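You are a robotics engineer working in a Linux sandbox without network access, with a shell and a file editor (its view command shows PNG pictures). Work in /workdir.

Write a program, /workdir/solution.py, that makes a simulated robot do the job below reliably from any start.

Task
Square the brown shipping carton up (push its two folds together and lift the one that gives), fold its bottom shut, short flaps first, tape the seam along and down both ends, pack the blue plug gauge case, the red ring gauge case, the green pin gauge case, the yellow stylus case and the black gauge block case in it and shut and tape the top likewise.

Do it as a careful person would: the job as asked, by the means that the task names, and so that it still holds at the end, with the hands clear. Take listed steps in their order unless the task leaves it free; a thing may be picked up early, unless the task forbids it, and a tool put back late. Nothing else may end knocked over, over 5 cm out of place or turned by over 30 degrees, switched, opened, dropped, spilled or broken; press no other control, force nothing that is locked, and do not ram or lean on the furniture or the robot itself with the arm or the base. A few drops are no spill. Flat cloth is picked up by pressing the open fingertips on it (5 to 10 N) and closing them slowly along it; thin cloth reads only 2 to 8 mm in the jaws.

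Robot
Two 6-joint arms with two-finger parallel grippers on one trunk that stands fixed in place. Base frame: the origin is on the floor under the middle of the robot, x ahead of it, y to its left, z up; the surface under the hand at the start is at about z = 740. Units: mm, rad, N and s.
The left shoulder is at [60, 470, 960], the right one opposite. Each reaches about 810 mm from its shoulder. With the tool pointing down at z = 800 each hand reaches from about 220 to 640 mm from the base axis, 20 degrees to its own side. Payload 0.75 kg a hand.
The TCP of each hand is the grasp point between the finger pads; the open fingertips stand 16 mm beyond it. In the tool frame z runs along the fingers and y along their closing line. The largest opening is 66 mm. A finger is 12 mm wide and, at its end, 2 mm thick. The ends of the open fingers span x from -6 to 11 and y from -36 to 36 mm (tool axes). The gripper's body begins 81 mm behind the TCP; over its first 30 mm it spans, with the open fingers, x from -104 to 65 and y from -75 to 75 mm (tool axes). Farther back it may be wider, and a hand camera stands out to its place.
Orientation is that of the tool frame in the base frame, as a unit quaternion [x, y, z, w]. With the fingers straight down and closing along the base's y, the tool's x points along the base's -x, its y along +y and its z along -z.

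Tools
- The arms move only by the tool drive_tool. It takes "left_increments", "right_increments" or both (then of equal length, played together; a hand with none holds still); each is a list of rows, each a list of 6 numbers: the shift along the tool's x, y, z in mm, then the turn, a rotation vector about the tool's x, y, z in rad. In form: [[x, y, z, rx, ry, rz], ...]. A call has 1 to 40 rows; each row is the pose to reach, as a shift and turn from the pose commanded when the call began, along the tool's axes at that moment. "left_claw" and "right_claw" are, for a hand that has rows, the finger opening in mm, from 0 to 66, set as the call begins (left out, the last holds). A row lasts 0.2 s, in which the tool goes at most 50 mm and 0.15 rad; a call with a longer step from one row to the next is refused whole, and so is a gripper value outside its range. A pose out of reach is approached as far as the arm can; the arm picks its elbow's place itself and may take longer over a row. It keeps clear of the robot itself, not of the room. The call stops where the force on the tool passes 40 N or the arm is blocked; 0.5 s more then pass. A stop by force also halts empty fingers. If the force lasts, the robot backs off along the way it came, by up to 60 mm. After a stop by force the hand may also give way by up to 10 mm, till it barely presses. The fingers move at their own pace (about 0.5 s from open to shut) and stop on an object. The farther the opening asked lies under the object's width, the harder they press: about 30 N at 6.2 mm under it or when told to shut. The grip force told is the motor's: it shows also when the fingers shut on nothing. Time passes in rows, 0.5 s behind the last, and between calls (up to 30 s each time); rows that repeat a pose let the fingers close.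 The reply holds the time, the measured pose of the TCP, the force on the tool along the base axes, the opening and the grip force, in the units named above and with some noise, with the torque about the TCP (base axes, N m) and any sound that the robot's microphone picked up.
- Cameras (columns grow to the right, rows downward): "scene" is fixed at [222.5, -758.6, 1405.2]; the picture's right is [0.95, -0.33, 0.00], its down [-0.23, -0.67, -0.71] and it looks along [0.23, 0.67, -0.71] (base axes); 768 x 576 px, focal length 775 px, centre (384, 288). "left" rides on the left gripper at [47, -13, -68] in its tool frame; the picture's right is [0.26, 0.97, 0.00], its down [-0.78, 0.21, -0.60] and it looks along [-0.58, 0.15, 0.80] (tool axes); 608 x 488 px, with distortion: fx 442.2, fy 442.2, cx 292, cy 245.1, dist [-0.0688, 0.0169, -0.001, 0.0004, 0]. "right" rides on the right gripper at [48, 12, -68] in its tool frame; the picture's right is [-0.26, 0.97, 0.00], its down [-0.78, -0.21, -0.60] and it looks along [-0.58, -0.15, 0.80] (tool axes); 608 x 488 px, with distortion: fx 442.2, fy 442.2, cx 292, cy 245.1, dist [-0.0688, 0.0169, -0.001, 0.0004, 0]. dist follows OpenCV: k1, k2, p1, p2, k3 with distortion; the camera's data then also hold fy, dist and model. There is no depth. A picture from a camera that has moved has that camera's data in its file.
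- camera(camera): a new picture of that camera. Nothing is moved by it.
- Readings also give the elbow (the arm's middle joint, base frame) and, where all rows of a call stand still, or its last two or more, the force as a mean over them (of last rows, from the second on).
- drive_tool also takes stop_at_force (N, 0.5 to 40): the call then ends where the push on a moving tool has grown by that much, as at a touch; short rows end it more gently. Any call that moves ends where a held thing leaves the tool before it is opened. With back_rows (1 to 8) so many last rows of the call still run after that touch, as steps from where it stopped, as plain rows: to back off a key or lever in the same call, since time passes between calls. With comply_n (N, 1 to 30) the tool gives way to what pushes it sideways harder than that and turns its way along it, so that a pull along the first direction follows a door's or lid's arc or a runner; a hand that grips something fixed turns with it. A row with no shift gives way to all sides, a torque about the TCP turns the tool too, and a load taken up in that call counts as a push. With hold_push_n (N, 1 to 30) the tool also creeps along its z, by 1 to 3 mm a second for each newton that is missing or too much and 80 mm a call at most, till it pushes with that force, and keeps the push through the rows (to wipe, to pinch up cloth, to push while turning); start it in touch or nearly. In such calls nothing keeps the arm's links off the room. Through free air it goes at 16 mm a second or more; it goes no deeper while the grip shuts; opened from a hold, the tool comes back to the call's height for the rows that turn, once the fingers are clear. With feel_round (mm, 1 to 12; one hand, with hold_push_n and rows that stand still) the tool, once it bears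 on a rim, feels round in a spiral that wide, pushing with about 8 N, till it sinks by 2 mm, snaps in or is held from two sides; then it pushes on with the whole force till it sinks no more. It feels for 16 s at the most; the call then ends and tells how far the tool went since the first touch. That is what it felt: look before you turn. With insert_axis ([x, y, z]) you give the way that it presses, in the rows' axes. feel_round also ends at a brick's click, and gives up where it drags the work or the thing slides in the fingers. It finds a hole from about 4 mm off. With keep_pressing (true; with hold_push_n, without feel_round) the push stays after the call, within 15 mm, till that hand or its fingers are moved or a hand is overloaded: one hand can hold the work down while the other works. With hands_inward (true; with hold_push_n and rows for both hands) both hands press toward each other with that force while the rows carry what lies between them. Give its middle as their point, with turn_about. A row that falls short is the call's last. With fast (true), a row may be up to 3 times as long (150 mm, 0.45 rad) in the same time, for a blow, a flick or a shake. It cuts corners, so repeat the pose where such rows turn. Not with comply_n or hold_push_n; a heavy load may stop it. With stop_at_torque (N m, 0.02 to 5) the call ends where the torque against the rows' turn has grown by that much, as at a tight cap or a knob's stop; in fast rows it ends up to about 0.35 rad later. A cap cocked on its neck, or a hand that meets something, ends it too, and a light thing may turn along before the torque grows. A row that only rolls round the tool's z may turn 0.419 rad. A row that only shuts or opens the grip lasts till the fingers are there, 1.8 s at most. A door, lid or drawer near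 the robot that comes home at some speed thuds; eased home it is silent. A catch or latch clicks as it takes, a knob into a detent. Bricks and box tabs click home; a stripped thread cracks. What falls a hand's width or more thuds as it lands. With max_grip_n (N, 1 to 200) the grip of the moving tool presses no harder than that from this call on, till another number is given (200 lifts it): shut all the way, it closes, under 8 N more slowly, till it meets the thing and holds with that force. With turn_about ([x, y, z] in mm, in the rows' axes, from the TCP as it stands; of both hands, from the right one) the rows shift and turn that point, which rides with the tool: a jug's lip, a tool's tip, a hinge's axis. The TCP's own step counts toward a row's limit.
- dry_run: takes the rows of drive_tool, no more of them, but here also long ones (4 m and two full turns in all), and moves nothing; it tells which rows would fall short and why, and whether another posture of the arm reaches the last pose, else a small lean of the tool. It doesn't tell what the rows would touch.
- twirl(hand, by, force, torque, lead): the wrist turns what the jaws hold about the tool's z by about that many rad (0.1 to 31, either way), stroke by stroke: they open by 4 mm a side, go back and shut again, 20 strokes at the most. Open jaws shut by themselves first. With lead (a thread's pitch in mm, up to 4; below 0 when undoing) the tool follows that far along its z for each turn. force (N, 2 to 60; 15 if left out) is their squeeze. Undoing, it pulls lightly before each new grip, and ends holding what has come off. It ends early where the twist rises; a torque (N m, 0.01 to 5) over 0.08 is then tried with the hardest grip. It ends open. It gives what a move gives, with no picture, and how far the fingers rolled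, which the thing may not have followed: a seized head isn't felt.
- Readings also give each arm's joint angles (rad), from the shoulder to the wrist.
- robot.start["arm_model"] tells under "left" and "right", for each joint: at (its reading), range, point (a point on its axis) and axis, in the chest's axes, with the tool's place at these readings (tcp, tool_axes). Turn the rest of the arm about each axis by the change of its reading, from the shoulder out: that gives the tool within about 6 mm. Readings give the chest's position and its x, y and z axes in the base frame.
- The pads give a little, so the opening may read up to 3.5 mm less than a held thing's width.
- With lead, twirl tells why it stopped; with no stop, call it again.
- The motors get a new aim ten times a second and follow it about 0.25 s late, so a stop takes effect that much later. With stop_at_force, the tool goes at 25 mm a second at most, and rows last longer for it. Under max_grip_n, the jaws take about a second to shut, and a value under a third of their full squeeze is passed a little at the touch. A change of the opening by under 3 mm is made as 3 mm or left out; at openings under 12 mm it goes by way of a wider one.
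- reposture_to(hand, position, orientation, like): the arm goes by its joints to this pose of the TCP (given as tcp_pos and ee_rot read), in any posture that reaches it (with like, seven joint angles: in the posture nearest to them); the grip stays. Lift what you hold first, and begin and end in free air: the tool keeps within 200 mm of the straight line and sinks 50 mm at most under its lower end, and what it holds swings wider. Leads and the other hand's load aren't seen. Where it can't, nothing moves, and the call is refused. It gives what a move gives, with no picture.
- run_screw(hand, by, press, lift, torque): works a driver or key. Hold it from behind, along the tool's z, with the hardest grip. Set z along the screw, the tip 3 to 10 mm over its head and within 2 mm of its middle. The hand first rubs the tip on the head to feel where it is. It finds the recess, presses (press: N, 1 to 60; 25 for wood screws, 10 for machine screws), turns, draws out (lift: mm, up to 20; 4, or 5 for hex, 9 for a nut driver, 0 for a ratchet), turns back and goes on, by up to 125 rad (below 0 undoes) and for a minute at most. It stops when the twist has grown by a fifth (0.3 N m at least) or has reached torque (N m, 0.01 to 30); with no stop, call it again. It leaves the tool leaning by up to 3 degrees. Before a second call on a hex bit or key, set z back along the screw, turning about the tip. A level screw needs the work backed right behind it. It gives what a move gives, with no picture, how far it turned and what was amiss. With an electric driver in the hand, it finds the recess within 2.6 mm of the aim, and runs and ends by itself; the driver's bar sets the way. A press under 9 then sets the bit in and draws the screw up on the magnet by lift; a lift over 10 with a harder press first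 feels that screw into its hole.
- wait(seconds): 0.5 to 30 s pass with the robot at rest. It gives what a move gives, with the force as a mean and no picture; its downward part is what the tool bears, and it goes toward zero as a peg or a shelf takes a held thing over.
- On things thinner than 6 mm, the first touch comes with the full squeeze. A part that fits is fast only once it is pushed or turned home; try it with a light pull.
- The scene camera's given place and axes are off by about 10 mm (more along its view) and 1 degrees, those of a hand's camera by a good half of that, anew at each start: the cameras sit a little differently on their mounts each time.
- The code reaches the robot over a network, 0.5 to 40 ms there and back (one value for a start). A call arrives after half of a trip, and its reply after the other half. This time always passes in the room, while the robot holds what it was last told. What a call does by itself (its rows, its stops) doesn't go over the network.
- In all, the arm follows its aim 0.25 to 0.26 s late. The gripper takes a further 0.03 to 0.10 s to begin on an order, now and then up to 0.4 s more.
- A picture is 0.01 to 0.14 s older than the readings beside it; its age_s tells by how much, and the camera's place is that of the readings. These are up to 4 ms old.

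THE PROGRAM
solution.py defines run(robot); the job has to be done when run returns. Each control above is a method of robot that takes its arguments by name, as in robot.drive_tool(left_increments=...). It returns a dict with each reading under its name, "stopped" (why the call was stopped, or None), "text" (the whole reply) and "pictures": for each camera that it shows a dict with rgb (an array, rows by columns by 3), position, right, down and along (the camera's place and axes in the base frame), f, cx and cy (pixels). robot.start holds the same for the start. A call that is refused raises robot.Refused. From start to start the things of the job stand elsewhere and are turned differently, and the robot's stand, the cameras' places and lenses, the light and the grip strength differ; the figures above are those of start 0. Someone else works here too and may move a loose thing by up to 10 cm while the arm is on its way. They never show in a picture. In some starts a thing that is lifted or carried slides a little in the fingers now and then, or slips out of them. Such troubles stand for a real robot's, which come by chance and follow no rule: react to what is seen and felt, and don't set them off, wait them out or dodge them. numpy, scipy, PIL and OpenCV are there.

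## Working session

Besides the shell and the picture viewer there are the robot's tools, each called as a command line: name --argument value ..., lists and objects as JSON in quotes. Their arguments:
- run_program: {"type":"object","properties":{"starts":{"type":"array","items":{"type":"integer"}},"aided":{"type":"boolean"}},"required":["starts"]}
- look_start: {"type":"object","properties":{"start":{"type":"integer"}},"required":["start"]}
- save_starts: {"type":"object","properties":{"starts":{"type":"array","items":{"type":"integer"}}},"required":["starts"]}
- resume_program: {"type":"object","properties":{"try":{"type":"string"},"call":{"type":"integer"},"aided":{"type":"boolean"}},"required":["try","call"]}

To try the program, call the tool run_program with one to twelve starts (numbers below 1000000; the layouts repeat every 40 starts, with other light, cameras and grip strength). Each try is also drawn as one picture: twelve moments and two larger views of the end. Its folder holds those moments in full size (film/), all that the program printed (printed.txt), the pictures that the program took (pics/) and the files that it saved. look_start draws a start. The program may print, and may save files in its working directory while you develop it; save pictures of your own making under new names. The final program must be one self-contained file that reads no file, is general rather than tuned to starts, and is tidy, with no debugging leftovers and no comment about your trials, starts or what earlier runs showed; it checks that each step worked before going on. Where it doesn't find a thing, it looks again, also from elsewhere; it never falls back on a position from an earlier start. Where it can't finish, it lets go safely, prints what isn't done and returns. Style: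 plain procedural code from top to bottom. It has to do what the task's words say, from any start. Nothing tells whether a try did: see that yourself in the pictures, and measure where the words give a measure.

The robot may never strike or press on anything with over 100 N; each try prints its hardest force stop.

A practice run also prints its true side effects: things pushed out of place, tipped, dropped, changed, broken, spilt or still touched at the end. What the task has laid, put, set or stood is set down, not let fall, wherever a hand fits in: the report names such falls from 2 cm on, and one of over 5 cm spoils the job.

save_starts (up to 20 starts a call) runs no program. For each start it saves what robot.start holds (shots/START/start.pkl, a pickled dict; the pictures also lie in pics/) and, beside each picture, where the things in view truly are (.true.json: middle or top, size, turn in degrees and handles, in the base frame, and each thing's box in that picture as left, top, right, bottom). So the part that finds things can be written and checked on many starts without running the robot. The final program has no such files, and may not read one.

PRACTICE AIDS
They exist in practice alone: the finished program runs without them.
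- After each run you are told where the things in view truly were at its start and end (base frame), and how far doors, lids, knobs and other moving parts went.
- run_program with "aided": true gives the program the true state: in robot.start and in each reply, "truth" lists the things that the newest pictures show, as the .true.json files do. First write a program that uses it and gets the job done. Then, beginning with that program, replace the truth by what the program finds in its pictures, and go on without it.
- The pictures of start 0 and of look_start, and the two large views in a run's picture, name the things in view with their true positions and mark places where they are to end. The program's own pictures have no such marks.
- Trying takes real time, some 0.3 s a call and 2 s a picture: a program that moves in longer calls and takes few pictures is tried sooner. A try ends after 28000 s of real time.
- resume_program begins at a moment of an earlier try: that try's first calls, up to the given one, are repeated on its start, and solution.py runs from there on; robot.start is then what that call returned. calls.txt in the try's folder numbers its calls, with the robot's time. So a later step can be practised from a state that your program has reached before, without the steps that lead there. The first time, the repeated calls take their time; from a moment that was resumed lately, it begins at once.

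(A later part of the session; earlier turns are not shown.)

```bash
cd /workdir; cat dev/see.py
```

```text
import cv2
from scipy.ndimage import map_coordinates
from scipy.optimize import least_squares
from scipy.sparse import coo_matrix
from scipy.sparse.csgraph import connected_components
from mo import *

TABLE = 740.
LEVELS = np.array([TABLE, TABLE + 12.8])
HEIGHTS = dict(side=TABLE + 83.5, flaps=TABLE + 131, bottom=TABLE + 52.3)
CASES = dict(blue=(90, 36, 28), red=(48, 48, 30), green=(52, 48, 32), yellow=(75, 36, 26), black=(50, 40, 28))
ANY = (-180, 180)
COLOURS = dict(brown=((38, 72), (0.19, 9), (0.15, 9)), red=((-25, 22), (0.25, 9), (0.15, 9)), yellow=((69, 105), (0.25, 9), (0.2, 9)),
               green=((120, 180), (0.15, 9), (0.12, 9)), blue=((-150, -105), (0.22, 9), (0.15, 9)), black=(ANY, (0, 0.2), (0, 0.42)),
               gun=((-25, 22), (0.25, 9), (0.15, 9)), scarlet=((-25, 20), (0.55, 9), (0.15, 9)), tape=((-25, 75), (0.45, 9), (0.15, 9)),
               label=(ANY, (0, 0.17), (0, 9)), grey=(ANY, (0, 0.25), (0.2, 0.68)), plain=(ANY, (0, 0.2), (0, 9)), white=(ANY, (0, 0.12), (0.7, 9)))


def snap(hand):
    picture = call('camera', camera=hand)['pictures'][hand]
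    p, R = reading(hand)
    axes = Rotation.from_matrix(np.column_stack([picture['right'], picture['down'], picture['along']])).as_matrix()
    return aim(dict(hand=hand, rgb=picture['rgb'], q=joints(hand) - S[hand]['offset'], mount=(R.T @ (picture['position'] - p), R.T @ axes),
                    focal=np.array([picture['f'], picture['fy']]), centre=np.array([picture['cx'], picture['cy']]), dist=picture['dist']))


def learn_camera(hand, views):
    """Which pixels the fingers leave clear, and which colour the bare table has in this camera."""
    pictures = np.array([v['rgb'] for v in views if v['hand'] == hand])
    pixels = pictures[:, ::8, ::8].reshape(-1, 3).astype(np.float32)
    pixels = pixels[pixels.max(axis=1) < 250]
    pixels = pixels[pixels[:, 2] > np.percentile(pixels[:, 2], 75)]
    S[hand].update(clear=cv2.erode(np.uint8(np.sort(pictures.max(axis=3), axis=0)[-2] > 90) * 255, np.ones((7, 7))),
                   white=np.median(pixels / pixels[:, 1:2], axis=0), lens=next(v['mount'] for v in views if v['hand'] == hand))


def aim(view):
    arm = S[view['hand']]
    p, R = fk(view['hand'], view['q'] + arm['offset'])
    view['eye'], view['axes'] = p + R @ (view['mount'][0] + arm['mount'][0]), R @ view['mount'][1] @ arm['mount'][1]
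    return view


def project(view, points):
    c = (np.asarray(points) - view['eye']) @ view['axes']
    n = c[..., :2] / np.maximum(c[..., 2:], 1)
    r = np.minimum((n * n).sum(axis=-1, keepdims=True), 2)
    k1, k2, p1, p2, _ = view['dist']
    return (n * (1 + r * (k1 + r * k2) + 2 * (n @ [p2, p1])[..., None]) + r * [p2, p1]) * view['focal'] + view['centre']


def sample(view, image, points):
    pixels = project(view, points).astype(np.float32)
    return cv2.remap(image, pixels[..., 0], pixels[..., 1], cv2.INTER_LINEAR)


def grid(low, high, step, z):
    x, y = np.meshgrid(np.arange(low[0], high[0], step), np.arange(low[1], high[1], step), indexing='ij')
    return np.dstack([x, y, np.full_like(x, z)])


def features(view):
    """Distinct spots of a picture as seen from above: their places on the table, rays in the camera's axes, and looks."""
    middle = view['eye'] + view['axes'][:, 2] * (TABLE - view['eye'][2]) / view['axes'][2, 2]
    points = grid(middle - 350, middle + 350, 0.7, TABLE + 5)
    grey = cv2.GaussianBlur(cv2.cvtColor(view['rgb'], cv2.COLOR_RGB2GRAY), (0, 0), 0.6)
    inside = cv2.erode(sample(view, S[view['hand']]['clear'], points), np.ones((9, 9)))
    spots, looks = cv2.SIFT_create(1500, contrastThreshold=0.012).detectAndCompute(sample(view, grey, points), inside)
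    places = points[0, 0] + np.array([[s.pt[1], s.pt[0], 0] for s in spots]) * 0.7
    rays = (places - view['eye']) @ view['axes']
    return places, rays / np.linalg.norm(rays, axis=1, keepdims=True), looks


def matches(views):
    """For all spots their view and ray; the pairs of spots that look alike; and which pairs lie in one plane."""
    found = [features(v) for v in views]
    first = np.cumsum([0] + [len(f[0]) for f in found])
    pairs, flat = [], []
    for i, (places, _, looks) in enumerate(found):
        for j in range(i):
            alike = np.array([(a.queryIdx, a.trainIdx) for a, b in cv2.BFMatcher().knnMatch(looks, found[j][2], k=2)
                              if a.distance < 0.78 * b.distance and np.linalg.norm(places[a.queryIdx] - found[j][0][a.trainIdx]) < 160])
            if len(alike) >= 12:
                good = cv2.findHomography(places[alike[:, 0], :2], found[j][0][alike[:, 1], :2], cv2.RANSAC, 4.0)[1].ravel() > 0
                pairs += list(alike + first[[i, j]])
                flat += list(good & (good.sum() >= 10))
    return np.repeat(np.arange(len(views)), np.diff(first)), np.vstack([f[1] for f in found]), np.array(pairs), np.array(flat)


def triangulate(views, seen, rays, spot):
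    """The points that the rays meet in, and by how many pixels each ray misses its point."""
    eyes = np.array([v['eye'] for v in views])[seen]
    rays = np.einsum('nij,nj->ni', np.array([v['axes'] for v in views])[seen], rays)
    across = np.eye(3) - rays[:, :, None] * rays[:, None]
    gather = coo_matrix((np.ones(len(spot)), (spot, np.arange(len(spot))))).tocsr()
    points = np.linalg.solve((gather @ across.reshape(-1, 9)).reshape(-1, 3, 3) + 1e-9 * np.eye(3),
                             (gather @ np.einsum('nij,nj->ni', across, eyes))[..., None])[..., 0]
    d = points[spot] - eyes
    return points, np.cross(rays, d) / np.linalg.norm(d, axis=1, keepdims=True) * views[0]['focal'][0]


def calibrate(views):
    """Finds the errors of both arms that make all views agree."""
    spread = np.array([0.04] * 6 + [6.] * 3 + [0.01] * 3 + [3.] * 3 + [0.006] * 2)
    seen, rays, pairs, good = matches(views)
    x = np.zeros(34)

    def meet(x, sightings):
        for hand, errors in zip(HANDS, x.reshape(2, 17) * spread):
            trust(hand, errors)
        return triangulate([aim(v) for v in views], *sightings)

    def misses(x):
        points, miss = meet(x, sightings)
        return np.r_[(miss * weight[spot, None]).ravel(), (points[:, 2] - level) * pull, x * 0.7]

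    for scales in ((30, 10, 4, 2), (2, 1.2, 1, 1)):
        spot = connected_components(coo_matrix((np.ones(good.sum()), pairs[good].T), shape=(len(seen),) * 2))[1]
        keep = np.bincount(spot)[spot] >= 3
        spot = np.unique(spot[keep], return_inverse=True)[1]
        sightings = seen[keep], rays[keep], spot
        for scale in scales:
            points, miss = meet(x, sightings)
            worst = np.zeros(len(points))
            np.maximum.at(worst, spot, np.linalg.norm(miss, axis=1))
            weight = 1 / np.sqrt(1 + (worst / scale) ** 4)
            off = points[:, 2, None] - LEVELS
            off -= max(np.arange(-7, 7, 0.25), key=lambda dz: weight @ np.exp(-((off - dz) / 1.5) ** 2).sum(axis=1))
            level = LEVELS[np.abs(off).argmin(axis=1)]
            pull = 0.25 * weight * (np.abs(off).min(axis=1) < 1.8) * (scale < 2)
            x = least_squares(misses, x, max_nfev=3).x
        miss = meet(x, (seen[pairs].ravel(), rays[pairs].reshape(-1, 3), np.repeat(np.arange(len(pairs)), 2)))[1]
        good = np.linalg.norm(miss[::2], axis=1) < 0.9
    if np.mean(worst < 2) < 0.6:
        raise Trouble('the pictures do not agree with each other')
    meet(x, sightings)


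def tints(view):
    """Hue in degrees, colourfulness and lightness of each pixel, with the bare table as white."""
    if 'tints' not in view:
        rgb = cv2.GaussianBlur(view['rgb'].astype(np.float32), (0, 0), 0.9) / S[view['hand']]['white']
        a, b = np.log((rgb[..., 0] + 8) / (rgb[..., 1] + 8)), np.log((rgb[..., 1] + 8) / (rgb[..., 2] + 8))
        light = rgb.max(axis=2)
        view['tints'] = np.degrees(np.arctan2(b, a)), np.hypot(a, b), light / max(np.percentile(light, 97), 190)
    return view['tints']


def filled(mask, convex=False):
    for outline in cv2.findContours(mask, cv2.RETR_EXTERNAL, cv2.CHAIN_APPROX_SIMPLE)[0]:
        cv2.fillPoly(mask, [cv2.convexHull(outline) if convex and cv2.contourArea(outline) < 40000 else outline], 1)
    return mask


def patch(view, colour):
    """Where a picture shows this colour, and where it can be told at all."""
    hue, strength, light = tints(view)
    hues, strengths, lights = COLOURS[colour]
    mask = np.uint8((hue >= hues[0]) & (hue <= hues[1]) & (strength >= strengths[0]) & (strength <= strengths[1]) & (light >= lights[0]) & (light <= lights[1]))
    known = S[view['hand']]['clear'] // 255 if hues == ANY else np.uint8((light > 0.36) | (mask > 0))
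    if colour == 'label':
        mask = dark_labels(light, mask & known)
    mask = cv2.morphologyEx(cv2.morphologyEx(mask & known, cv2.MORPH_OPEN, np.ones((2, 2))), cv2.MORPH_CLOSE, np.ones((5, 5)))
    if colour not in ('brown', 'white', 'plain'):
        mask = filled(mask, colour in CASES)
    known = cv2.morphologyEx(cv2.morphologyEx(known | mask, cv2.MORPH_CLOSE, np.ones((5, 5))), cv2.MORPH_OPEN, np.ones((5, 5)))
    return mask, cv2.erode(known, np.ones((7, 7)), borderValue=0)


def dark_labels(light, plain):
    """The white labels that have a dark, colourless rim: the black case is known by its label."""
    labels = np.zeros_like(plain)
    for least in (0.55, 0.65, 0.75, 0.85):
        white = plain & (light > least)
        for outline in cv2.findContours(white, cv2.RETR_LIST, cv2.CHAIN_APPROX_SIMPLE)[0]:
            if 100 < cv2.contourArea(outline) < 15000:
                label = cv2.fillConvexPoly(np.zeros_like(white), cv2.convexHull(outline), 1)
                rim = cv2.dilate(label, np.ones((7, 7))) > cv2.dilate(label, np.ones((3, 3)))
                if white[label > 0].mean() > 0.45 and np.mean(plain[rim] * (light[rim] < 0.6 * np.percentile(light[label > 0], 90))) > 0.85:
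                    labels |= label
    return labels


def overview(views, colour, points):
    """For points in the room, the share of the views in which they have this colour."""
    votes = sum(sample(v, np.float32(np.dstack([m * k, k])), points) for v in views for m, k in [patch(v, colour)])
    return votes[..., 0] / np.maximum(votes[..., 1], 0.9)


def block(centre, axes, half):
    corners = np.array([[-1, -1], [1, -1], [1, 1], [-1, 1], ])
    return [centre + (np.insert(corners, k, s, axis=1) * half) @ axes.T for k in range(3) for s in (-1, 1)]


def rims(faces, n=12):
    """Points all round the rim of each face."""
    return np.array([f if len(f) > 4 else (f[:, None] + (np.roll(f, -1, axis=0) - f)[:, None] * np.arange(n)[:, None] / n).reshape(-1, 3) for f in faces])


def search(share, points, shape, yaws):
    """The place and turn at which a shape, seen from above, covers a colour best and has none of it round about."""
    step = points[1, 0, 0] - points[0, 0, 0]
    best = []
    for yaw in yaws:
        outline = rims(shape([0, 0, yaw]))[..., 1::-1] / step
        n = int(np.abs(outline).max()) + 8
        inside = np.zeros((2 * n + 1, 2 * n + 1), np.float32)
        for face in outline:
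            cv2.fillPoly(inside, [np.int32(np.round(face + n))], 1)
        around = cv2.dilate(inside, np.ones((13, 13))) - cv2.dilate(inside, np.ones((3, 3)))
        score = cv2.filter2D(np.float32(share), -1, inside / inside.sum() - around / around.sum(), borderType=cv2.BORDER_CONSTANT)
        best.append((score.max(), *points.reshape(-1, 3)[score.argmax(), :2], yaw))
    return np.array(max(best)[1:]), max(best)[0]


def fit(views, colour, shape, guess, spread, reach=25, slack=3):
    """Moves a shape till its outline lies on the outline of a colour. Returns its figures and the share of the outline that agrees."""
    maps = []
    for view in views:
        mask, known = patch(view, colour)
        far = cv2.distanceTransform(1 - (cv2.morphologyEx(mask, cv2.MORPH_GRADIENT, cv2.getStructuringElement(cv2.MORPH_CROSS, (3, 3))) & known), cv2.DIST_L2, 5)
        maps.append((view, np.minimum(far + 0.5, 200) * (1 - 2. * mask), known))

    def misses(x):
        points = rims(shape(guess + x * spread))
        return np.r_[np.concatenate([map_coordinates(far, project(v, points[on]).T[::-1], order=1, mode='nearest') for (v, far, _), on in zip(maps, chosen)]), x]

    x = np.zeros(len(guess))
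    for scale in np.maximum(reach / 2.5 ** np.arange(5), 1.5):
        points, chosen = rims(shape(guess + x * spread)), []
        for view, _, known in maps:
            pixels = np.int32(np.round(project(view, points)))
            drawn = np.zeros_like(known)
            for face in pixels:
                cv2.fillPoly(drawn, [face], 1)
            drawn = filled(cv2.morphologyEx(drawn, cv2.MORPH_CLOSE, np.ones((9, 9))))
            rim = known & (1 - cv2.erode(drawn, np.ones((3, 3))))
            chosen.append(rim[np.clip(pixels[..., 1], 0, len(rim) - 1), np.clip(pixels[..., 0], 0, rim.shape[1] - 1)] > 0)
        if sum(on.sum() for on in chosen) < 12:
            return guess, 0.
        x = least_squares(misses, x, loss='cauchy', f_scale=scale, bounds=(-3, 3), max_nfev=8).x
    return guess + x * spread, np.mean(np.abs(misses(x)[:-len(x)]) < slack)


def level(x, z):
    return np.array([x[0], x[1], z]), rot(Z, x[2])


def sides(x):
    """The directions away from the robot and to its left, as a thing is turned."""
    return rot(Z, x[2]).T[:2]


def top_of(x):
    return np.r_[x[:2], HEIGHTS[S['rests on']] + 52.3]


def on_seam(views, x):
    """The figures of the shut carton, shifted and turned onto the dark line between its flaps if this shows."""
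    w, u = sides(x)
    along, across = np.meshgrid(np.arange(-110., 110), np.arange(-20, 20.1, 0.5))
    reds = [sample(v, np.float32(v['rgb'][..., 0]), top_of(x) + u * along[..., None] + w * across[..., None]) for v in views]
    dark = np.mean([np.clip(1 - red / (np.median(red, axis=0) + 1), 0, 0.3) for red in reds], axis=0)
    score, shift, turn = max((dark[np.int32(40.5 + 2 * (shift - turn * along[0])), np.arange(220)].mean(), shift, turn)
                             for shift in np.arange(-10, 10.1, 0.5) for turn in np.arange(-0.08, 0.081, 0.005))
    dbg('seam', score, shift, np.degrees(turn))
    return x + np.r_[shift * w[:2], turn, np.zeros(5)] * (score > 0.05)


def tape_tint(view, x, out):
    """How much redder than the board beside it the strip's place is on this end of the carton."""
    down, across = np.meshgrid(np.arange(24., 46, 2), np.arange(-44., 45, 2))
    points = top_of(x) + 118.5 * out - Z * down[..., None] + sides(x)[0] * across[..., None]
    rgb = sample(view, cv2.GaussianBlur(np.float32(view['rgb']), (0, 0), 1), points) + 4
    red, off = np.log(rgb[..., 0] / rgb[..., 1]), np.abs(across[:, 0])
    return np.median(red[off < 16]) - np.median(red[off > 31])


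def carton_faces(middle, axes, shear, upper, lower):
    """Walls and flaps of the carton. The flaps' angles run near, left, far, right."""
    w, u, v = axes.T
    wall = w * np.sin(shear) - u * np.cos(shear)
    corners = [middle + 80 * a * wall + 115 * b * u for a, b in ((-1, -1), (-1, 1), (1, 1), (1, -1))]
    faces = []
    for i, (t, high) in enumerate(zip((u, wall, -u, -wall), (50.5, 47, 50.5, 47))):
        a, b, out = corners[i], corners[(i + 1) % 4], np.cross(v, t)
        faces.append(np.array([a - 3 * t - high * v, b + 3 * t - high * v, b + 3 * t + high * v, a - 3 * t + high * v]) + 3.5 * out)
        for up, angle in ((v, upper[i]), (-v, lower)):
            flap = 80 * (up * np.cos(angle) - out * np.sin(angle))
            faces.append(np.array([a + t, b - t, b - t + flap, a + t + flap]) + high * up + 1.75 * (out * (1 + np.cos(angle)) + up * np.sin(angle)))
    return faces


def carton_shape(x):
    """x: place, turn, the angle between the walls, and the angles of the four flaps that are being worked on."""
    middle, axes = level(x, HEIGHTS[S['rests on']])
    if S['rests on'] == 'side':
        middle, axes = middle - 80 * (1 - np.sin(x[3])) * Z, axes @ rot(Y, -np.pi / 2)
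    return carton_faces(middle, axes, x[3], x[4:], np.pi / 2 * (S['rests on'] == 'bottom'))


def flat_shape(x):
    return carton_shape(np.r_[x, rad(2), np.zeros(4)])


def tray_shape(x):
    return block(*level(x, TABLE + 8), np.array([135, 95, 8]))


def lyings(colour):
    """The ways in which a case may lie, upright first: the colour that it is known by, and its size along, across and upward."""
    a, b, c = CASES[colour]
    sizes = [(a, b, c)] + ([(a, c, b)] if a > 55 else [(c, a, b), (c, b, a)])
    return [('label', (a, b, c))] * (colour == 'black') + [(colour, size) for size in sizes]


def case_shape(tint, size, floor=TABLE + 4):
    if tint == 'label':
        return lambda x: block(*level(x, floor + size[2]), np.array([21, 10.5, 0]))[-1:]
    return lambda x: block(*level(x, floor + size[2] / 2), np.array(size) / 2)


def gun_faces(origin, axes):
    """The red parts of the tape gun, about the middle of its roll at the height of the handle's middle."""
    a = np.arange(48) * np.pi / 24
    return block(origin + axes @ [-124, -26, 0], axes, np.array([64, 11, 15])) + [origin + np.c_[37 * np.cos(a), 37 * np.sin(a), 27 + 0 * a] @ axes.T]


def gun_shape(x):
    return gun_faces(*level(x, TABLE + 29))


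def held_axes(swing, rock):
    """The gun's axes in the tool's frame, when it has swung about the closing line and rocked between the fingers."""
    return rot(Y, rad(swing)) @ rot(X, rad(rock)) @ np.column_stack([Z, Y, -X])


def held_shape(x):
    """x: swing, the roller's distance along the gun and to its side, rock, and a shift across the handle."""
    axes = held_axes(x[0], x[3])
    return gun_faces(PIVOT + axes @ [x[1] - 106, 26 + x[4], x[2]], axes)


def find(views, colour, shape, z, low, high, yaws=range(-90, 90, 6)):
    """Place and turn of a thing that lies between two corners, or None."""
    points = grid((max(low[0], S['edge'] - 140 * (colour == 'brown')), low[1]), high, 2.5, z)
    guess, score = search(overview(views, colour, points), points, shape, rad(yaws))
    x, agrees = fit(views, colour, shape, guess, np.array([15, 15, 0.2]))
    S['dbg'] = score, agrees
    return x if score > 0.25 and agrees > 0.55 else None


def gun_points():
    """Points on the gun's handle, on its roll and roller, and on its hub, in the gun's axes."""
    def ring(along, left, radius, up, step):
        return [[along + radius * np.cos(a), left + radius * np.sin(a), up] for a in rad(range(0, 360, step))]

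    handle = [[along, -26 + 10.5 * np.cos(a), 14.5 * np.sin(a)] for along in range(-186, -59, 18) for a in rad(range(0, 360, 45))]
    tape = [point for up in (-20, 22) for point in ring(0, 0, 51, up, 15) + ring(106, -61, 11, up, 60)]
    return np.array(handle), np.array(tape), np.array(ring(0, 0, 35, 27, 20))


def find_fallen_gun(views, around):
    """Origin and axes of the gun, however it lies, and how well the pictures agree with them."""
    def evidence(view, colour):
        (mask, known), board = patch(view, colour), patch(view, 'brown')[0]
        return cv2.GaussianBlur(np.float32(mask - (1. - mask) * known * (1 - board)), (0, 0), 1.5)

    def agreement(origins, axes):
        parts, total = [origins[:, None] + points @ axes.transpose(0, 2, 1) for points in gun_points()], 0
        for view, (red, tape) in zip(views, images):
            facing = np.clip(np.sum((view['eye'] - origins) * axes[..., 2], axis=1) / 100, 0, 1)
            total += sum(share * sample(view, image, points).mean(axis=1) for share, image, points in zip((0.5, 0.5, facing / 4), (red, tape, red), parts))
        return total / len(views) - np.maximum(TABLE - 3 - np.hstack(parts)[..., 2].min(axis=1), 0) / 100

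    images, rng = [(evidence(v, 'gun'), evidence(v, 'tape')) for v in views], np.random.default_rng(0)
    points = np.vstack([grid(around - 280, around + 280, 5, z) for z in TABLE + np.arange(10, 300, 5)])
    points = points[sum(sample(v, red, points) for v, (red, _) in zip(views, images)) > max(1.4, len(views) / 2 - 0.5)]
    ends = [(a, b) for a, b in (rng.choice(points, (20000, 2)) if len(points) else []) if 50 < np.linalg.norm(b - a) < 130][:1500]
    if not ends:
        return None, None, 0.
    axes = np.array([frame(b - a, rng.normal(size=3))[:, [2, 0, 1]] for a, b in ends for _ in range(6)])
    origins = np.repeat(np.mean(ends, axis=1), 6, axis=0) + axes @ [124, 26, 0]
    for spread in 0.85 ** np.arange(16):
        best = np.argsort(-agreement(origins, axes))[:int(10 + 150 * spread)]
        wobble = rng.normal(size=(len(best), 25, 6)) * spread * (np.arange(25) > 0)[:, None] * [0.3, 0.08, 0.08, 12, 4, 4]
        middles = origins[best, None] + (wobble[..., 3:] - [70, 26, 0]) @ axes[best].transpose(0, 2, 1)
        axes = np.repeat(axes[best], 25, axis=0) @ mat(wobble[..., :3].reshape(-1, 3))
        origins = middles.reshape(-1, 3) + axes @ [70, 26, 0]
    agrees = agreement(origins, axes)
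    return origins[agrees.argmax()], axes[agrees.argmax()], agrees.max()
```

```bash
cd /workdir; cat dev/ways.py
```

```text
from see import *


def sin(degrees):
    return np.sin(rad(degrees))


def cos(degrees):
    return np.cos(rad(degrees))


def at(place, R, push=(0, 0, 0), point=(2, 0, 16)):
    """The pose that puts a point of the hand, as a rule its tip, at a place."""
    return np.asarray(place, float) - R @ point, R, np.asarray(push, float)


def lean(toward, degrees, x):
    return frame(-Z * cos(degrees) - unit(toward) * sin(degrees), x)


def sliding(place, to, R):
    """A hand that presses down on a place and draws it to another."""
    return [at(place + 60 * Z, R), at(place + 8 * Z, R), at(place, R, -7 * Z), at(to, R, 4 * unit(to - place) - 7 * Z), at(to + 3 * Z, R), at(to + 60 * Z, R)]


def squaring(x, back, angles, off=0, up=0):
    """The hands at the two folds of the carton as it opens to these angles; the left one leans back toward the robot by so many degrees."""
    w, u = sides(x)
    front = np.r_[x[:2], TABLE + 3.5 + up] + u * 80 * np.cos(x[3])
    way = dict(left=[], right=[])
    for angle in angles:
        wall = Z * sin(angle) - u * cos(angle)
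        squeeze, inward = (np.interp(angle, [3, 8, 22, 38, 50, 65, 76, 100, 120], f) * (off == 0) for f in (
            [16, 18, 18, 9, 4, 3, 3, 2, 2], [0, 0, 0, 0, 4, 10, 16, 16, 9]))
        down = 4 * Z * (up == 0)
        R = rot(u, -rad(back)) @ lean(u, np.interp(angle, [45, 75], [26, 31]), -w)
        way['left'].append(at(front + u * (119 + off) - 1.5 * Z, R, -np.interp(angle, [65, 76], [squeeze, 0]) * u - down))
        way['right'].append(at(front - u * (115 + off) + wall * 163, lean(u, np.interp(angle, [20, 80], [0, 27]), -u),
                               squeeze * u - inward * wall, (-8, 0, 7)))
    return way


def tipping(x, to, angles, back=0):
    """The right hand at the upper long flap of the lying carton as it is stood up and carried to another place."""
    way = []
    for angle in angles:
        now = x[:3] + (to[:3] - x[:3]) * angle / 90
        w, u = sides(now)
        along = rot(u, rad(20 + angle * 7 / 9)) @ w
        hinge = np.r_[now[:2], TABLE + 130.5 * sin(angle) + 83.5 * cos(angle)] + rot(u, rad(angle)) @ (81.7 * Z - 50.5 * w)
        way.append((hinge - along * (35 + back), frame(along, -u)))
    return dict(right=way)


def short_folding(x, height, angles, radius=48, off=0):
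    """The inner fingers of both hands on the short flaps as these are bent in to these angles."""
    w, u = sides(x)
    way = dict(left=[], right=[])
    for hand, o, back in zip(HANDS, (u, -u), (15, 5)):
        for angle in angles:
            flap, out = Z * cos(angle) - o * sin(angle), o * cos(angle) + Z * sin(angle)
            R = frame(-Z - o * np.tan(rad(np.interp(angle, [0, 90, 160], [25, 20, 12]))) + w * np.tan(rad(back)), -w)
            way[hand].append(at(np.r_[x[:2], height + 47] + o * 116.7 + flap * radius + out * (3 + off) + w * 20, R, -3 * out * (angle > 140),
                                (6, -34 * np.sign(R[:, 1] @ o), 16)))
    return way


def long_folding(x, height, angles, radius=60, off=0, press=0):
    """The shut fingers of both hands on the long flaps as these are bent to these angles."""
    w, u = sides(x)
    return {hand: [at(np.r_[x[:2], height + 50.5] + o * 81.7 + (Z * cos(a) - o * sin(a)) * radius + (o * cos(a) + Z * sin(a)) * (3 + off)
                      + u * (45 + ahead * cos(a)), R, -press * Z * (a > 88)) for a in angles]
            for hand, o, ahead, R in (('left', -w, 0, lean(u - w, 45, u - w) @ rot(Z, rad(150))), ('right', w, 10, lean(-u, 30, u)))}


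def spreading(x, angles, off=0, up=0):
    """The shut fingers of both hands inside the long top flaps as these are bent outward to these angles."""
    w, u = sides(x)
    return {hand: [at(np.r_[x[:2], TABLE + 103 + up] + o * (79 - off) + (Z * cos(a) + o * sin(a)) * 66 + u * along, R) for a in angles]
            for hand, o, along, R in (('left', -w, 35, lean(u, 42, -u)), ('right', w, 50, lean(-u, 25, u)))}


def holding(x, height, whole, ups):
    """The left hand holding the carton: at a corner for a whole strip, else astride the seam."""
    w, u = sides(x)
    top = np.r_[x[:2], height + 52.3]
    if whole:
        R = lean(u - w, 58, u - w)
        return dict(left=[at(top + 70 * u - 60 * w + up * Z, R @ rot(Z, rad(25)), -16 * Z * (up < 0.5)) for up in ups])
    return dict(left=[at(top + 75 * u + (up + 1.7) * Z, lean(u, 45, -u), -12 * Z * (up < 0.5), (8, 0, 16)) for up in ups])


def gun_pose(roller, ahead, slant, rock, push=(0, 0, 0)):
    """The pose that puts the gun's roller at a place, with its handle slanting ahead and rocked in the fingers by so many degrees."""
    swing, length, side = S['gun']
    along, forward, across = -Z * cos(slant) - ahead * sin(slant), ahead * cos(slant) - Z * sin(slant), np.cross(ahead, Z)
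    R = rot(across, -rad(rock)) @ frame(along * cos(swing) - across * sin(swing), across)
    return at(roller - length * along - 33 * forward - side * across, R, push, PIVOT)


def taping(x, height, whole):
    """The right hand's ways for one strip of tape: to its start, along the seam, down the right end, and through the cut."""
    w, s = sides(x)[0], -sides(x)[1]
    top = np.r_[x[:2], height + 52.3]
    if whole:
        start = [(-153, 45, 25, 7, 0, 0), (-150, -40, 14, 7, 0, 0)]
        seam = [(-140, -40, 14, -6.5, 0, 0), (-131.5, -40, 14, -6.5, 6, 0), (-131.5, -25, 15, -6.5, 6, -2), (-131.5, -5, 18, -6.5, 6, -2),
                (-130.5, 6, 20, -6.5, 3, -2), (-123.5, 13, 22, -6.5, 2, -1), (-113.5, 12, 25, -6.5, 2, 3), (-93, 12, 30, -6.5, 2, 6),
                (0, 12, 40, -6.5, 2, 6)]
    else:
        start = [(130, 70, 25, 0, 0, 0), (20, 50, 25, 0, 0, 0)]
        seam = [(20, 30, 25, -6.5, 0, 0), (20, 12, 25, -6.5, 0, 6), (35, 12, 30, -6.5, 2, 6)]
    seam += [(103, 12, 58, -6.5, 2, 6), (118, 12, 58, -6.5, 2, 4)]
    end = [(132, 13, 58, -6.5, 2, 0), (140, 0, 59, -6.5, 0, 0), (138, -24, 60, -6.5, 0, 0), (135, -29, 60, 8, 0, 0), (131.5, -29, 60, 8, -6, 0),
           (131.5, -52, 60, 8, -6, 1)]
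    cut = [(131.5, -52, 45, 8, -4, 0), (131.5, -52, 33, 8, -4, 0)]
    away = [(180, -45, 30, 8, 0, 0), (215, 60, 25, 8, 0, 0)]
    drift = ([-135, -110], [2, 5.5]) if whole else ([20, 60, 118, 132], [0, -3, -3, 0])
    return [dict(right=[gun_pose(top + along * s + up * Z - np.interp(along, *drift) * w, s, slant, rock, forward * s - down * Z)
                        for along, up, slant, rock, forward, down in part]) for part in (start, seam, end, cut, away)]


def rolling(x, to, second, angles, lift=0, squeeze=0, off=0):
    """Both hands on the short walls of the carton as it is given a quarter turn, top toward the robot, and carried to another place."""
    deep, high, away, up = (91.7, 83.5, 2, 45) if second else (83.5, 91.7, 40, 55)
    way = dict(left=[], right=[])
    for angle in angles:
        now = x[:3] + (to[:3] - x[:3]) * angle / 90
        w, u = sides(now)
        grip = np.r_[now[:2], TABLE + lift + deep * sin(angle) + high * cos(angle)] + rot(u, -rad(angle)) @ (away * w + up * Z)
        for hand, o in zip(HANDS, (u, -u)):
            way[hand].append(at(grip + o * (119 + off), rot(u, rad(105 - angle)) @ lean(o, 77.5, o), -o * squeeze, (3, 0, 16)))
    return way


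def gun_lean(x):
    """By how many degrees the hand leans toward the robot at the handle of the lying gun."""
    return np.interp(x[0], [400, 480], [-4, 10])


def gun_lifting(x, heights, back=132):
    """The right hand at the handle of the lying gun, so many mm behind the roll, and on the arc on which the gun comes to hang."""
    ahead, left = sides(x)
    grip = np.r_[x[:2], TABLE + 39] - back * ahead - 26 * left
    return dict(right=[(grip + ahead * np.interp(up, [30, 60, 120, 180], [0, 12, 42, 72]) + up * Z, lean(-ahead, gun_lean(x), -ahead)) for up in heights])


def gun_laying(x, follow):
    """The right hand setting the hanging gun down on its nose and laying it over; it leans along with the gun for so many degrees."""
    (swing, length, _), (ahead, left), last = S['gun'], sides(x), gun_lean(x)
    nose = np.r_[x[:2], TABLE] + 116 * ahead - 26 * left
    return dict(right=[at(nose - (length + 10) * (ahead * sin(a) - Z * cos(a)) + 29 * (ahead * cos(a) + Z * sin(a)) * min(a / 15, 1) + up * Z,
                          lean(-ahead, tilt, -ahead), point=PIVOT)
                       for a, tilt, up in ((0, swing, 50), (0, swing, 15), (15, swing + min(follow, 15), 0), (32, swing + follow, 0), (34, 25, 0), (45, 20, 0),
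                                           (60, last + 5, 0), (75, last + 2, 0), (90, last, 0))])


def gun_toppling(x):
    """The right hand rolling the gun over onto its plate, when it has come to lie on the edge of its roll."""
    ahead, left = sides(x)
    return [at(np.r_[x[:2], TABLE + 79 * cos(a) + 27 * sin(a)] - (S['gun'][1] - 116) * ahead + (a / 3 - 26) * left,
               rot(ahead, rad(a)) @ lean(-ahead, gun_lean(x), -ahead), point=PIVOT) for a in (0, 20, 40, 55)]


def gun_fetching(origin, axes, turn, swing, back):
    """The right hand at the handle of the gun, however this lies, and lifting it clear of the carton. The closing line is turned about
    the handle, and the hand swung about the closing line, by so many degrees."""
    along, line = axes[:, 0], rot(axes[:, 0], rad(turn)) @ axes[:, 1]
    z = rot(line, rad(swing)) @ along
    R, grip = frame(z, np.cross(line, z)), origin + axes @ [-back, -26, 0]
    nose, first = grip + (back + 116) * along, np.degrees(np.arcsin(-along[2]))
    away, righting = 45 * unit((origin - top_of(S['carton'])) * [1, 1, 0]), rotvec(frame(-Z, np.cross(Z, line)) @ R.T)
    return [at(grip - 60 * z, R, point=PIVOT)] + [
        at(nose + (back + 116) * (Z * sin(a) - unit(along * [1, 1, 0]) * cos(a)) + t * away + up * Z, mat(t * righting) @ R, point=PIVOT)
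        for t, up in ((0, 0), (0.25, 0), (0.5, 0), (0.75, 0), (1, 0), (1, 100)) for a in [first + t * max(52 - first, 0)]]


def dragging(x, ups):
    """The right hand astride the right flap of the standing carton."""
    w, u = sides(x)
    return [at(np.r_[x[:2], HEIGHTS[S['rests on']] + 78 + up] - 116.7 * u, lean(-w, 0, -w)) for up in ups]


def floor(x):
    """The height of the tray's floor or of the table, whichever lies at this place."""
    return TABLE + 4 * np.all(np.abs(sides(S['tray'])[:, :2] @ (x[:2] - S['tray'][:2])) < [135, 95])


def size_of(colour):
    return np.array(S['lies'][colour][1])


def grip_height(colour):
    return max(size_of(colour)[2] - 16, 16)


def gripping(colour, x, turn, pitch, ups):
    """A hand astride a case, turned and leaning by so many degrees."""
    along = rot(Z, x[2] + rad(turn)) @ X
    return [at(np.r_[x[:2], floor(x) + grip_height(colour) + up], lean(-along, pitch, along), point=PIVOT) for up in ups]


def berth(colour):
    """Where a case goes in the carton, clear of the short flaps' sweep: the far or near row, how far to the left, and the height beneath it."""
    blue, red, green, yellow, _ = (size_of(c)[2] for c in CASES)
    aside = 3 + size_of(colour)[0] / 2
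    return dict(blue=(1, 0, 0), red=(-1, aside, 0), green=(-1, -aside, 0), yellow=(1, 0, blue),
                black=(-1, 0, (red + green) / 2) if abs(red - green) < 8 else (1, 0, blue + yellow))[colour]


def packing(x, colour, facing, ups):
    """The right hand lowering a case into the carton, leaning so that its broad body stays in the middle; facing is the side of its camera."""
    (row, along, beneath), half, (w, u) = berth(colour), size_of(colour)[1] / 2, sides(x)
    inner = 14 + beneath / 10
    R = frame(-Z + (row * (inner + half) * w + (along - 11 * facing) * u) / 117, facing * u)
    return dict(right=[at(np.r_[x[:2], TABLE + 5 + beneath + up] + row * inner * w + along * u, R, -4 * Z * (up == 0),
                          PIVOT + [0, -half * np.sign(row * R[:, 1] @ w), grip_height(colour)]) for up in ups])


def packed_top(x, colour):
    """Points all over the top of a case that lies at its place in the carton."""
    (row, along, beneath), (long, wide, high) = berth(colour), size_of(colour)
    spots = grid((-wide / 2, -long / 2), (wide / 2, long / 2), 3, 0)[..., :2] + [row * (14 + beneath / 10 + wide / 2), along]
    return spots @ sides(x) + np.r_[x[:2], TABLE + 7 + beneath + high]


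def wrap_gun(origin, axes):
    S['things']['gun'] = [(origin, axes @ rot(Z, a), np.array([48, 27, 27])) for a in rad([0, 60, 120])] + [
        (origin + axes @ [-124, -26, 0], axes, np.array([64, 12, 19])), (origin + axes @ [30, -42, 0], axes, np.array([90, 32, 27]))]


def note_gun(x):
    S['gun place'] = np.array(x)
    wrap_gun(*level(x, TABLE + 29))


def note_tray(x):
    S['tray'] = x
    centre, axes = level(x, TABLE + 3)
    S['things']['tray'] = [(centre + axes @ at, axes, np.array(half)) for at, half in (
        ([131, 0, 0], [4, 95, 8]), ([-131, 0, 0], [4, 95, 8]), ([0, 91, 0], [135, 4, 8]), ([0, -91, 0], [135, 4, 8]))]


def note_case(colour, x):
    S['cases'][colour] = x
    S['things'][colour] = [(*level(x, floor(x) + size_of(colour)[2] / 2), size_of(colour) / 2)]


def wrap_carton(x):
    S['carton'] = np.array(x)
    S['things']['carton'] = [(face.mean(axis=0), frame(np.cross(a, b), a), np.array([np.linalg.norm(a), np.linalg.norm(b), 5]) / 2)
                             for face in carton_shape(x) for a, b in [face[[1, 3]] - face[0]]]


def note_carton(x, rests=None):
    """Notes what the carton is about to be like. Till it has been looked at, what it was like before stays possible."""
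    S['rests on'] = rests or S['rests on']
    S['guesses'].insert(0, (S['rests on'], np.array(x)))
    wrap_carton(x)


def note_room(leaflet, clutter):
    S['things'].update(table=[(np.array([500, 0, TABLE - 100]), np.eye(3), np.array([900, 1500, 100]))],
                       stand=[(np.array([0, 0, 783]), np.eye(3), np.array([195, 700, 50]))],
                       clutter=[(np.array([500, clutter - 300, TABLE]), np.eye(3), np.array([400, 300, 55]))],
                       leaflet=[(np.array([leaflet + 104, -170, TABLE + 132]), rot(Y, rad(37)), np.array([4, 520, 166]))])


def outline(x, deep, long):
    """Points round the foot of a rectangle with these half sizes."""
    return rims(block(*level(x, TABLE + 8), np.array([deep, long, 0]))[-1:], 40)[0]


def sliding_rooms(x, to, deep, long, skip):
    """Room for sliding a rectangle with these half sizes from one place to another."""
    first = np.minimum(distances(outline(x, deep, long), skip).min(axis=0), 5)
    for t in (1, 0.5, 0.25, 0.1):
        yield 12 + 4 * (distances(outline(x + t * (to - x), deep, long), skip).min(axis=0) - first).min()


def flat_rooms(x, to, back):
    """Room for sliding the flat carton to another place and squaring it there."""
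    nearest = outline(to, 131, 196)[:, 0].min()
    yield min(to[0] - S['edge'] - 60, nearest - S['edge'] + 106, nearest - 183)
    yield from room(dict(left=squaring(to, back, [2, 76], 10)['left'] + squaring(to, back, [76])['left']), 0)
    yield from room(dict(right=squaring(to, back, [2, 20], 10)['right'] + squaring(to, back, [45, 70, 90, 110, 138])['right']))
    yield from sliding_rooms(x, to, 131, 196, ('carton', 'table', 'stand'))
    lying = np.r_[to[:2] + 80 * np.cos(to[3]) * sides(to)[1][:2], to[2]]
    for back in (0, 80):
        yield from room(tipping(lying, lying, [0], back))


def standing_rooms(x, deep):
    """Room for the carton itself at this place."""
    yield outline(x, deep, 119)[:, 0].min() - S['edge'] + 10
    yield distances(outline(x, deep, 119), ('carton', 'table')).min() - 5


def closing_rooms(x, height):
    """Room for folding and taping the upper end of the carton at this place."""
    yield from standing_rooms(x, 84)
    skip = ('carton', 'table', 'gun')
    for part in taping(x, height, True):
        yield from room(part, 22, skip)
    yield from room(short_folding(x, height, [153, 100, 50, 0]))
    yield from room(long_folding(x, height, [95, 50, 0, -40]), 0)
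    yield from room(holding(x, height, False, [0, 60]))
    yield from room(holding(x, height, True, [0, 30]), 0)
    if height == HEIGHTS['flaps']:
        yield from room(rolling(x, x, False, [0], off=12), 40)
    centre, axes = level(x, height)
    hand = balls('right', ik('right', *gun_lifting(S['gun place'], [0])['right'][0]), 66)
    yield (np.linalg.norm(np.maximum(np.abs((hand[:, :3] - centre) @ axes)[:, :2] - [84, 119], 0), axis=1) - hand[:, 3])[:-4].min()


def lying_rooms(x):
    """Room for laying the carton on its side at this place and for taking it up again."""
    yield from standing_rooms(x, 92)
    yield from room(rolling(x, x, False, [90], off=12), 40)
    yield from room(rolling(x, x, True, [0], off=12), 40)


def upright_rooms(x):
    """Room for setting the carton on its bottom at this place and for spreading its top flaps."""
    yield from standing_rooms(x, 84)
    yield from room(rolling(x, x, True, [90], off=12), 40)
    yield from room(spreading(x, [0, 36]), 0)
```

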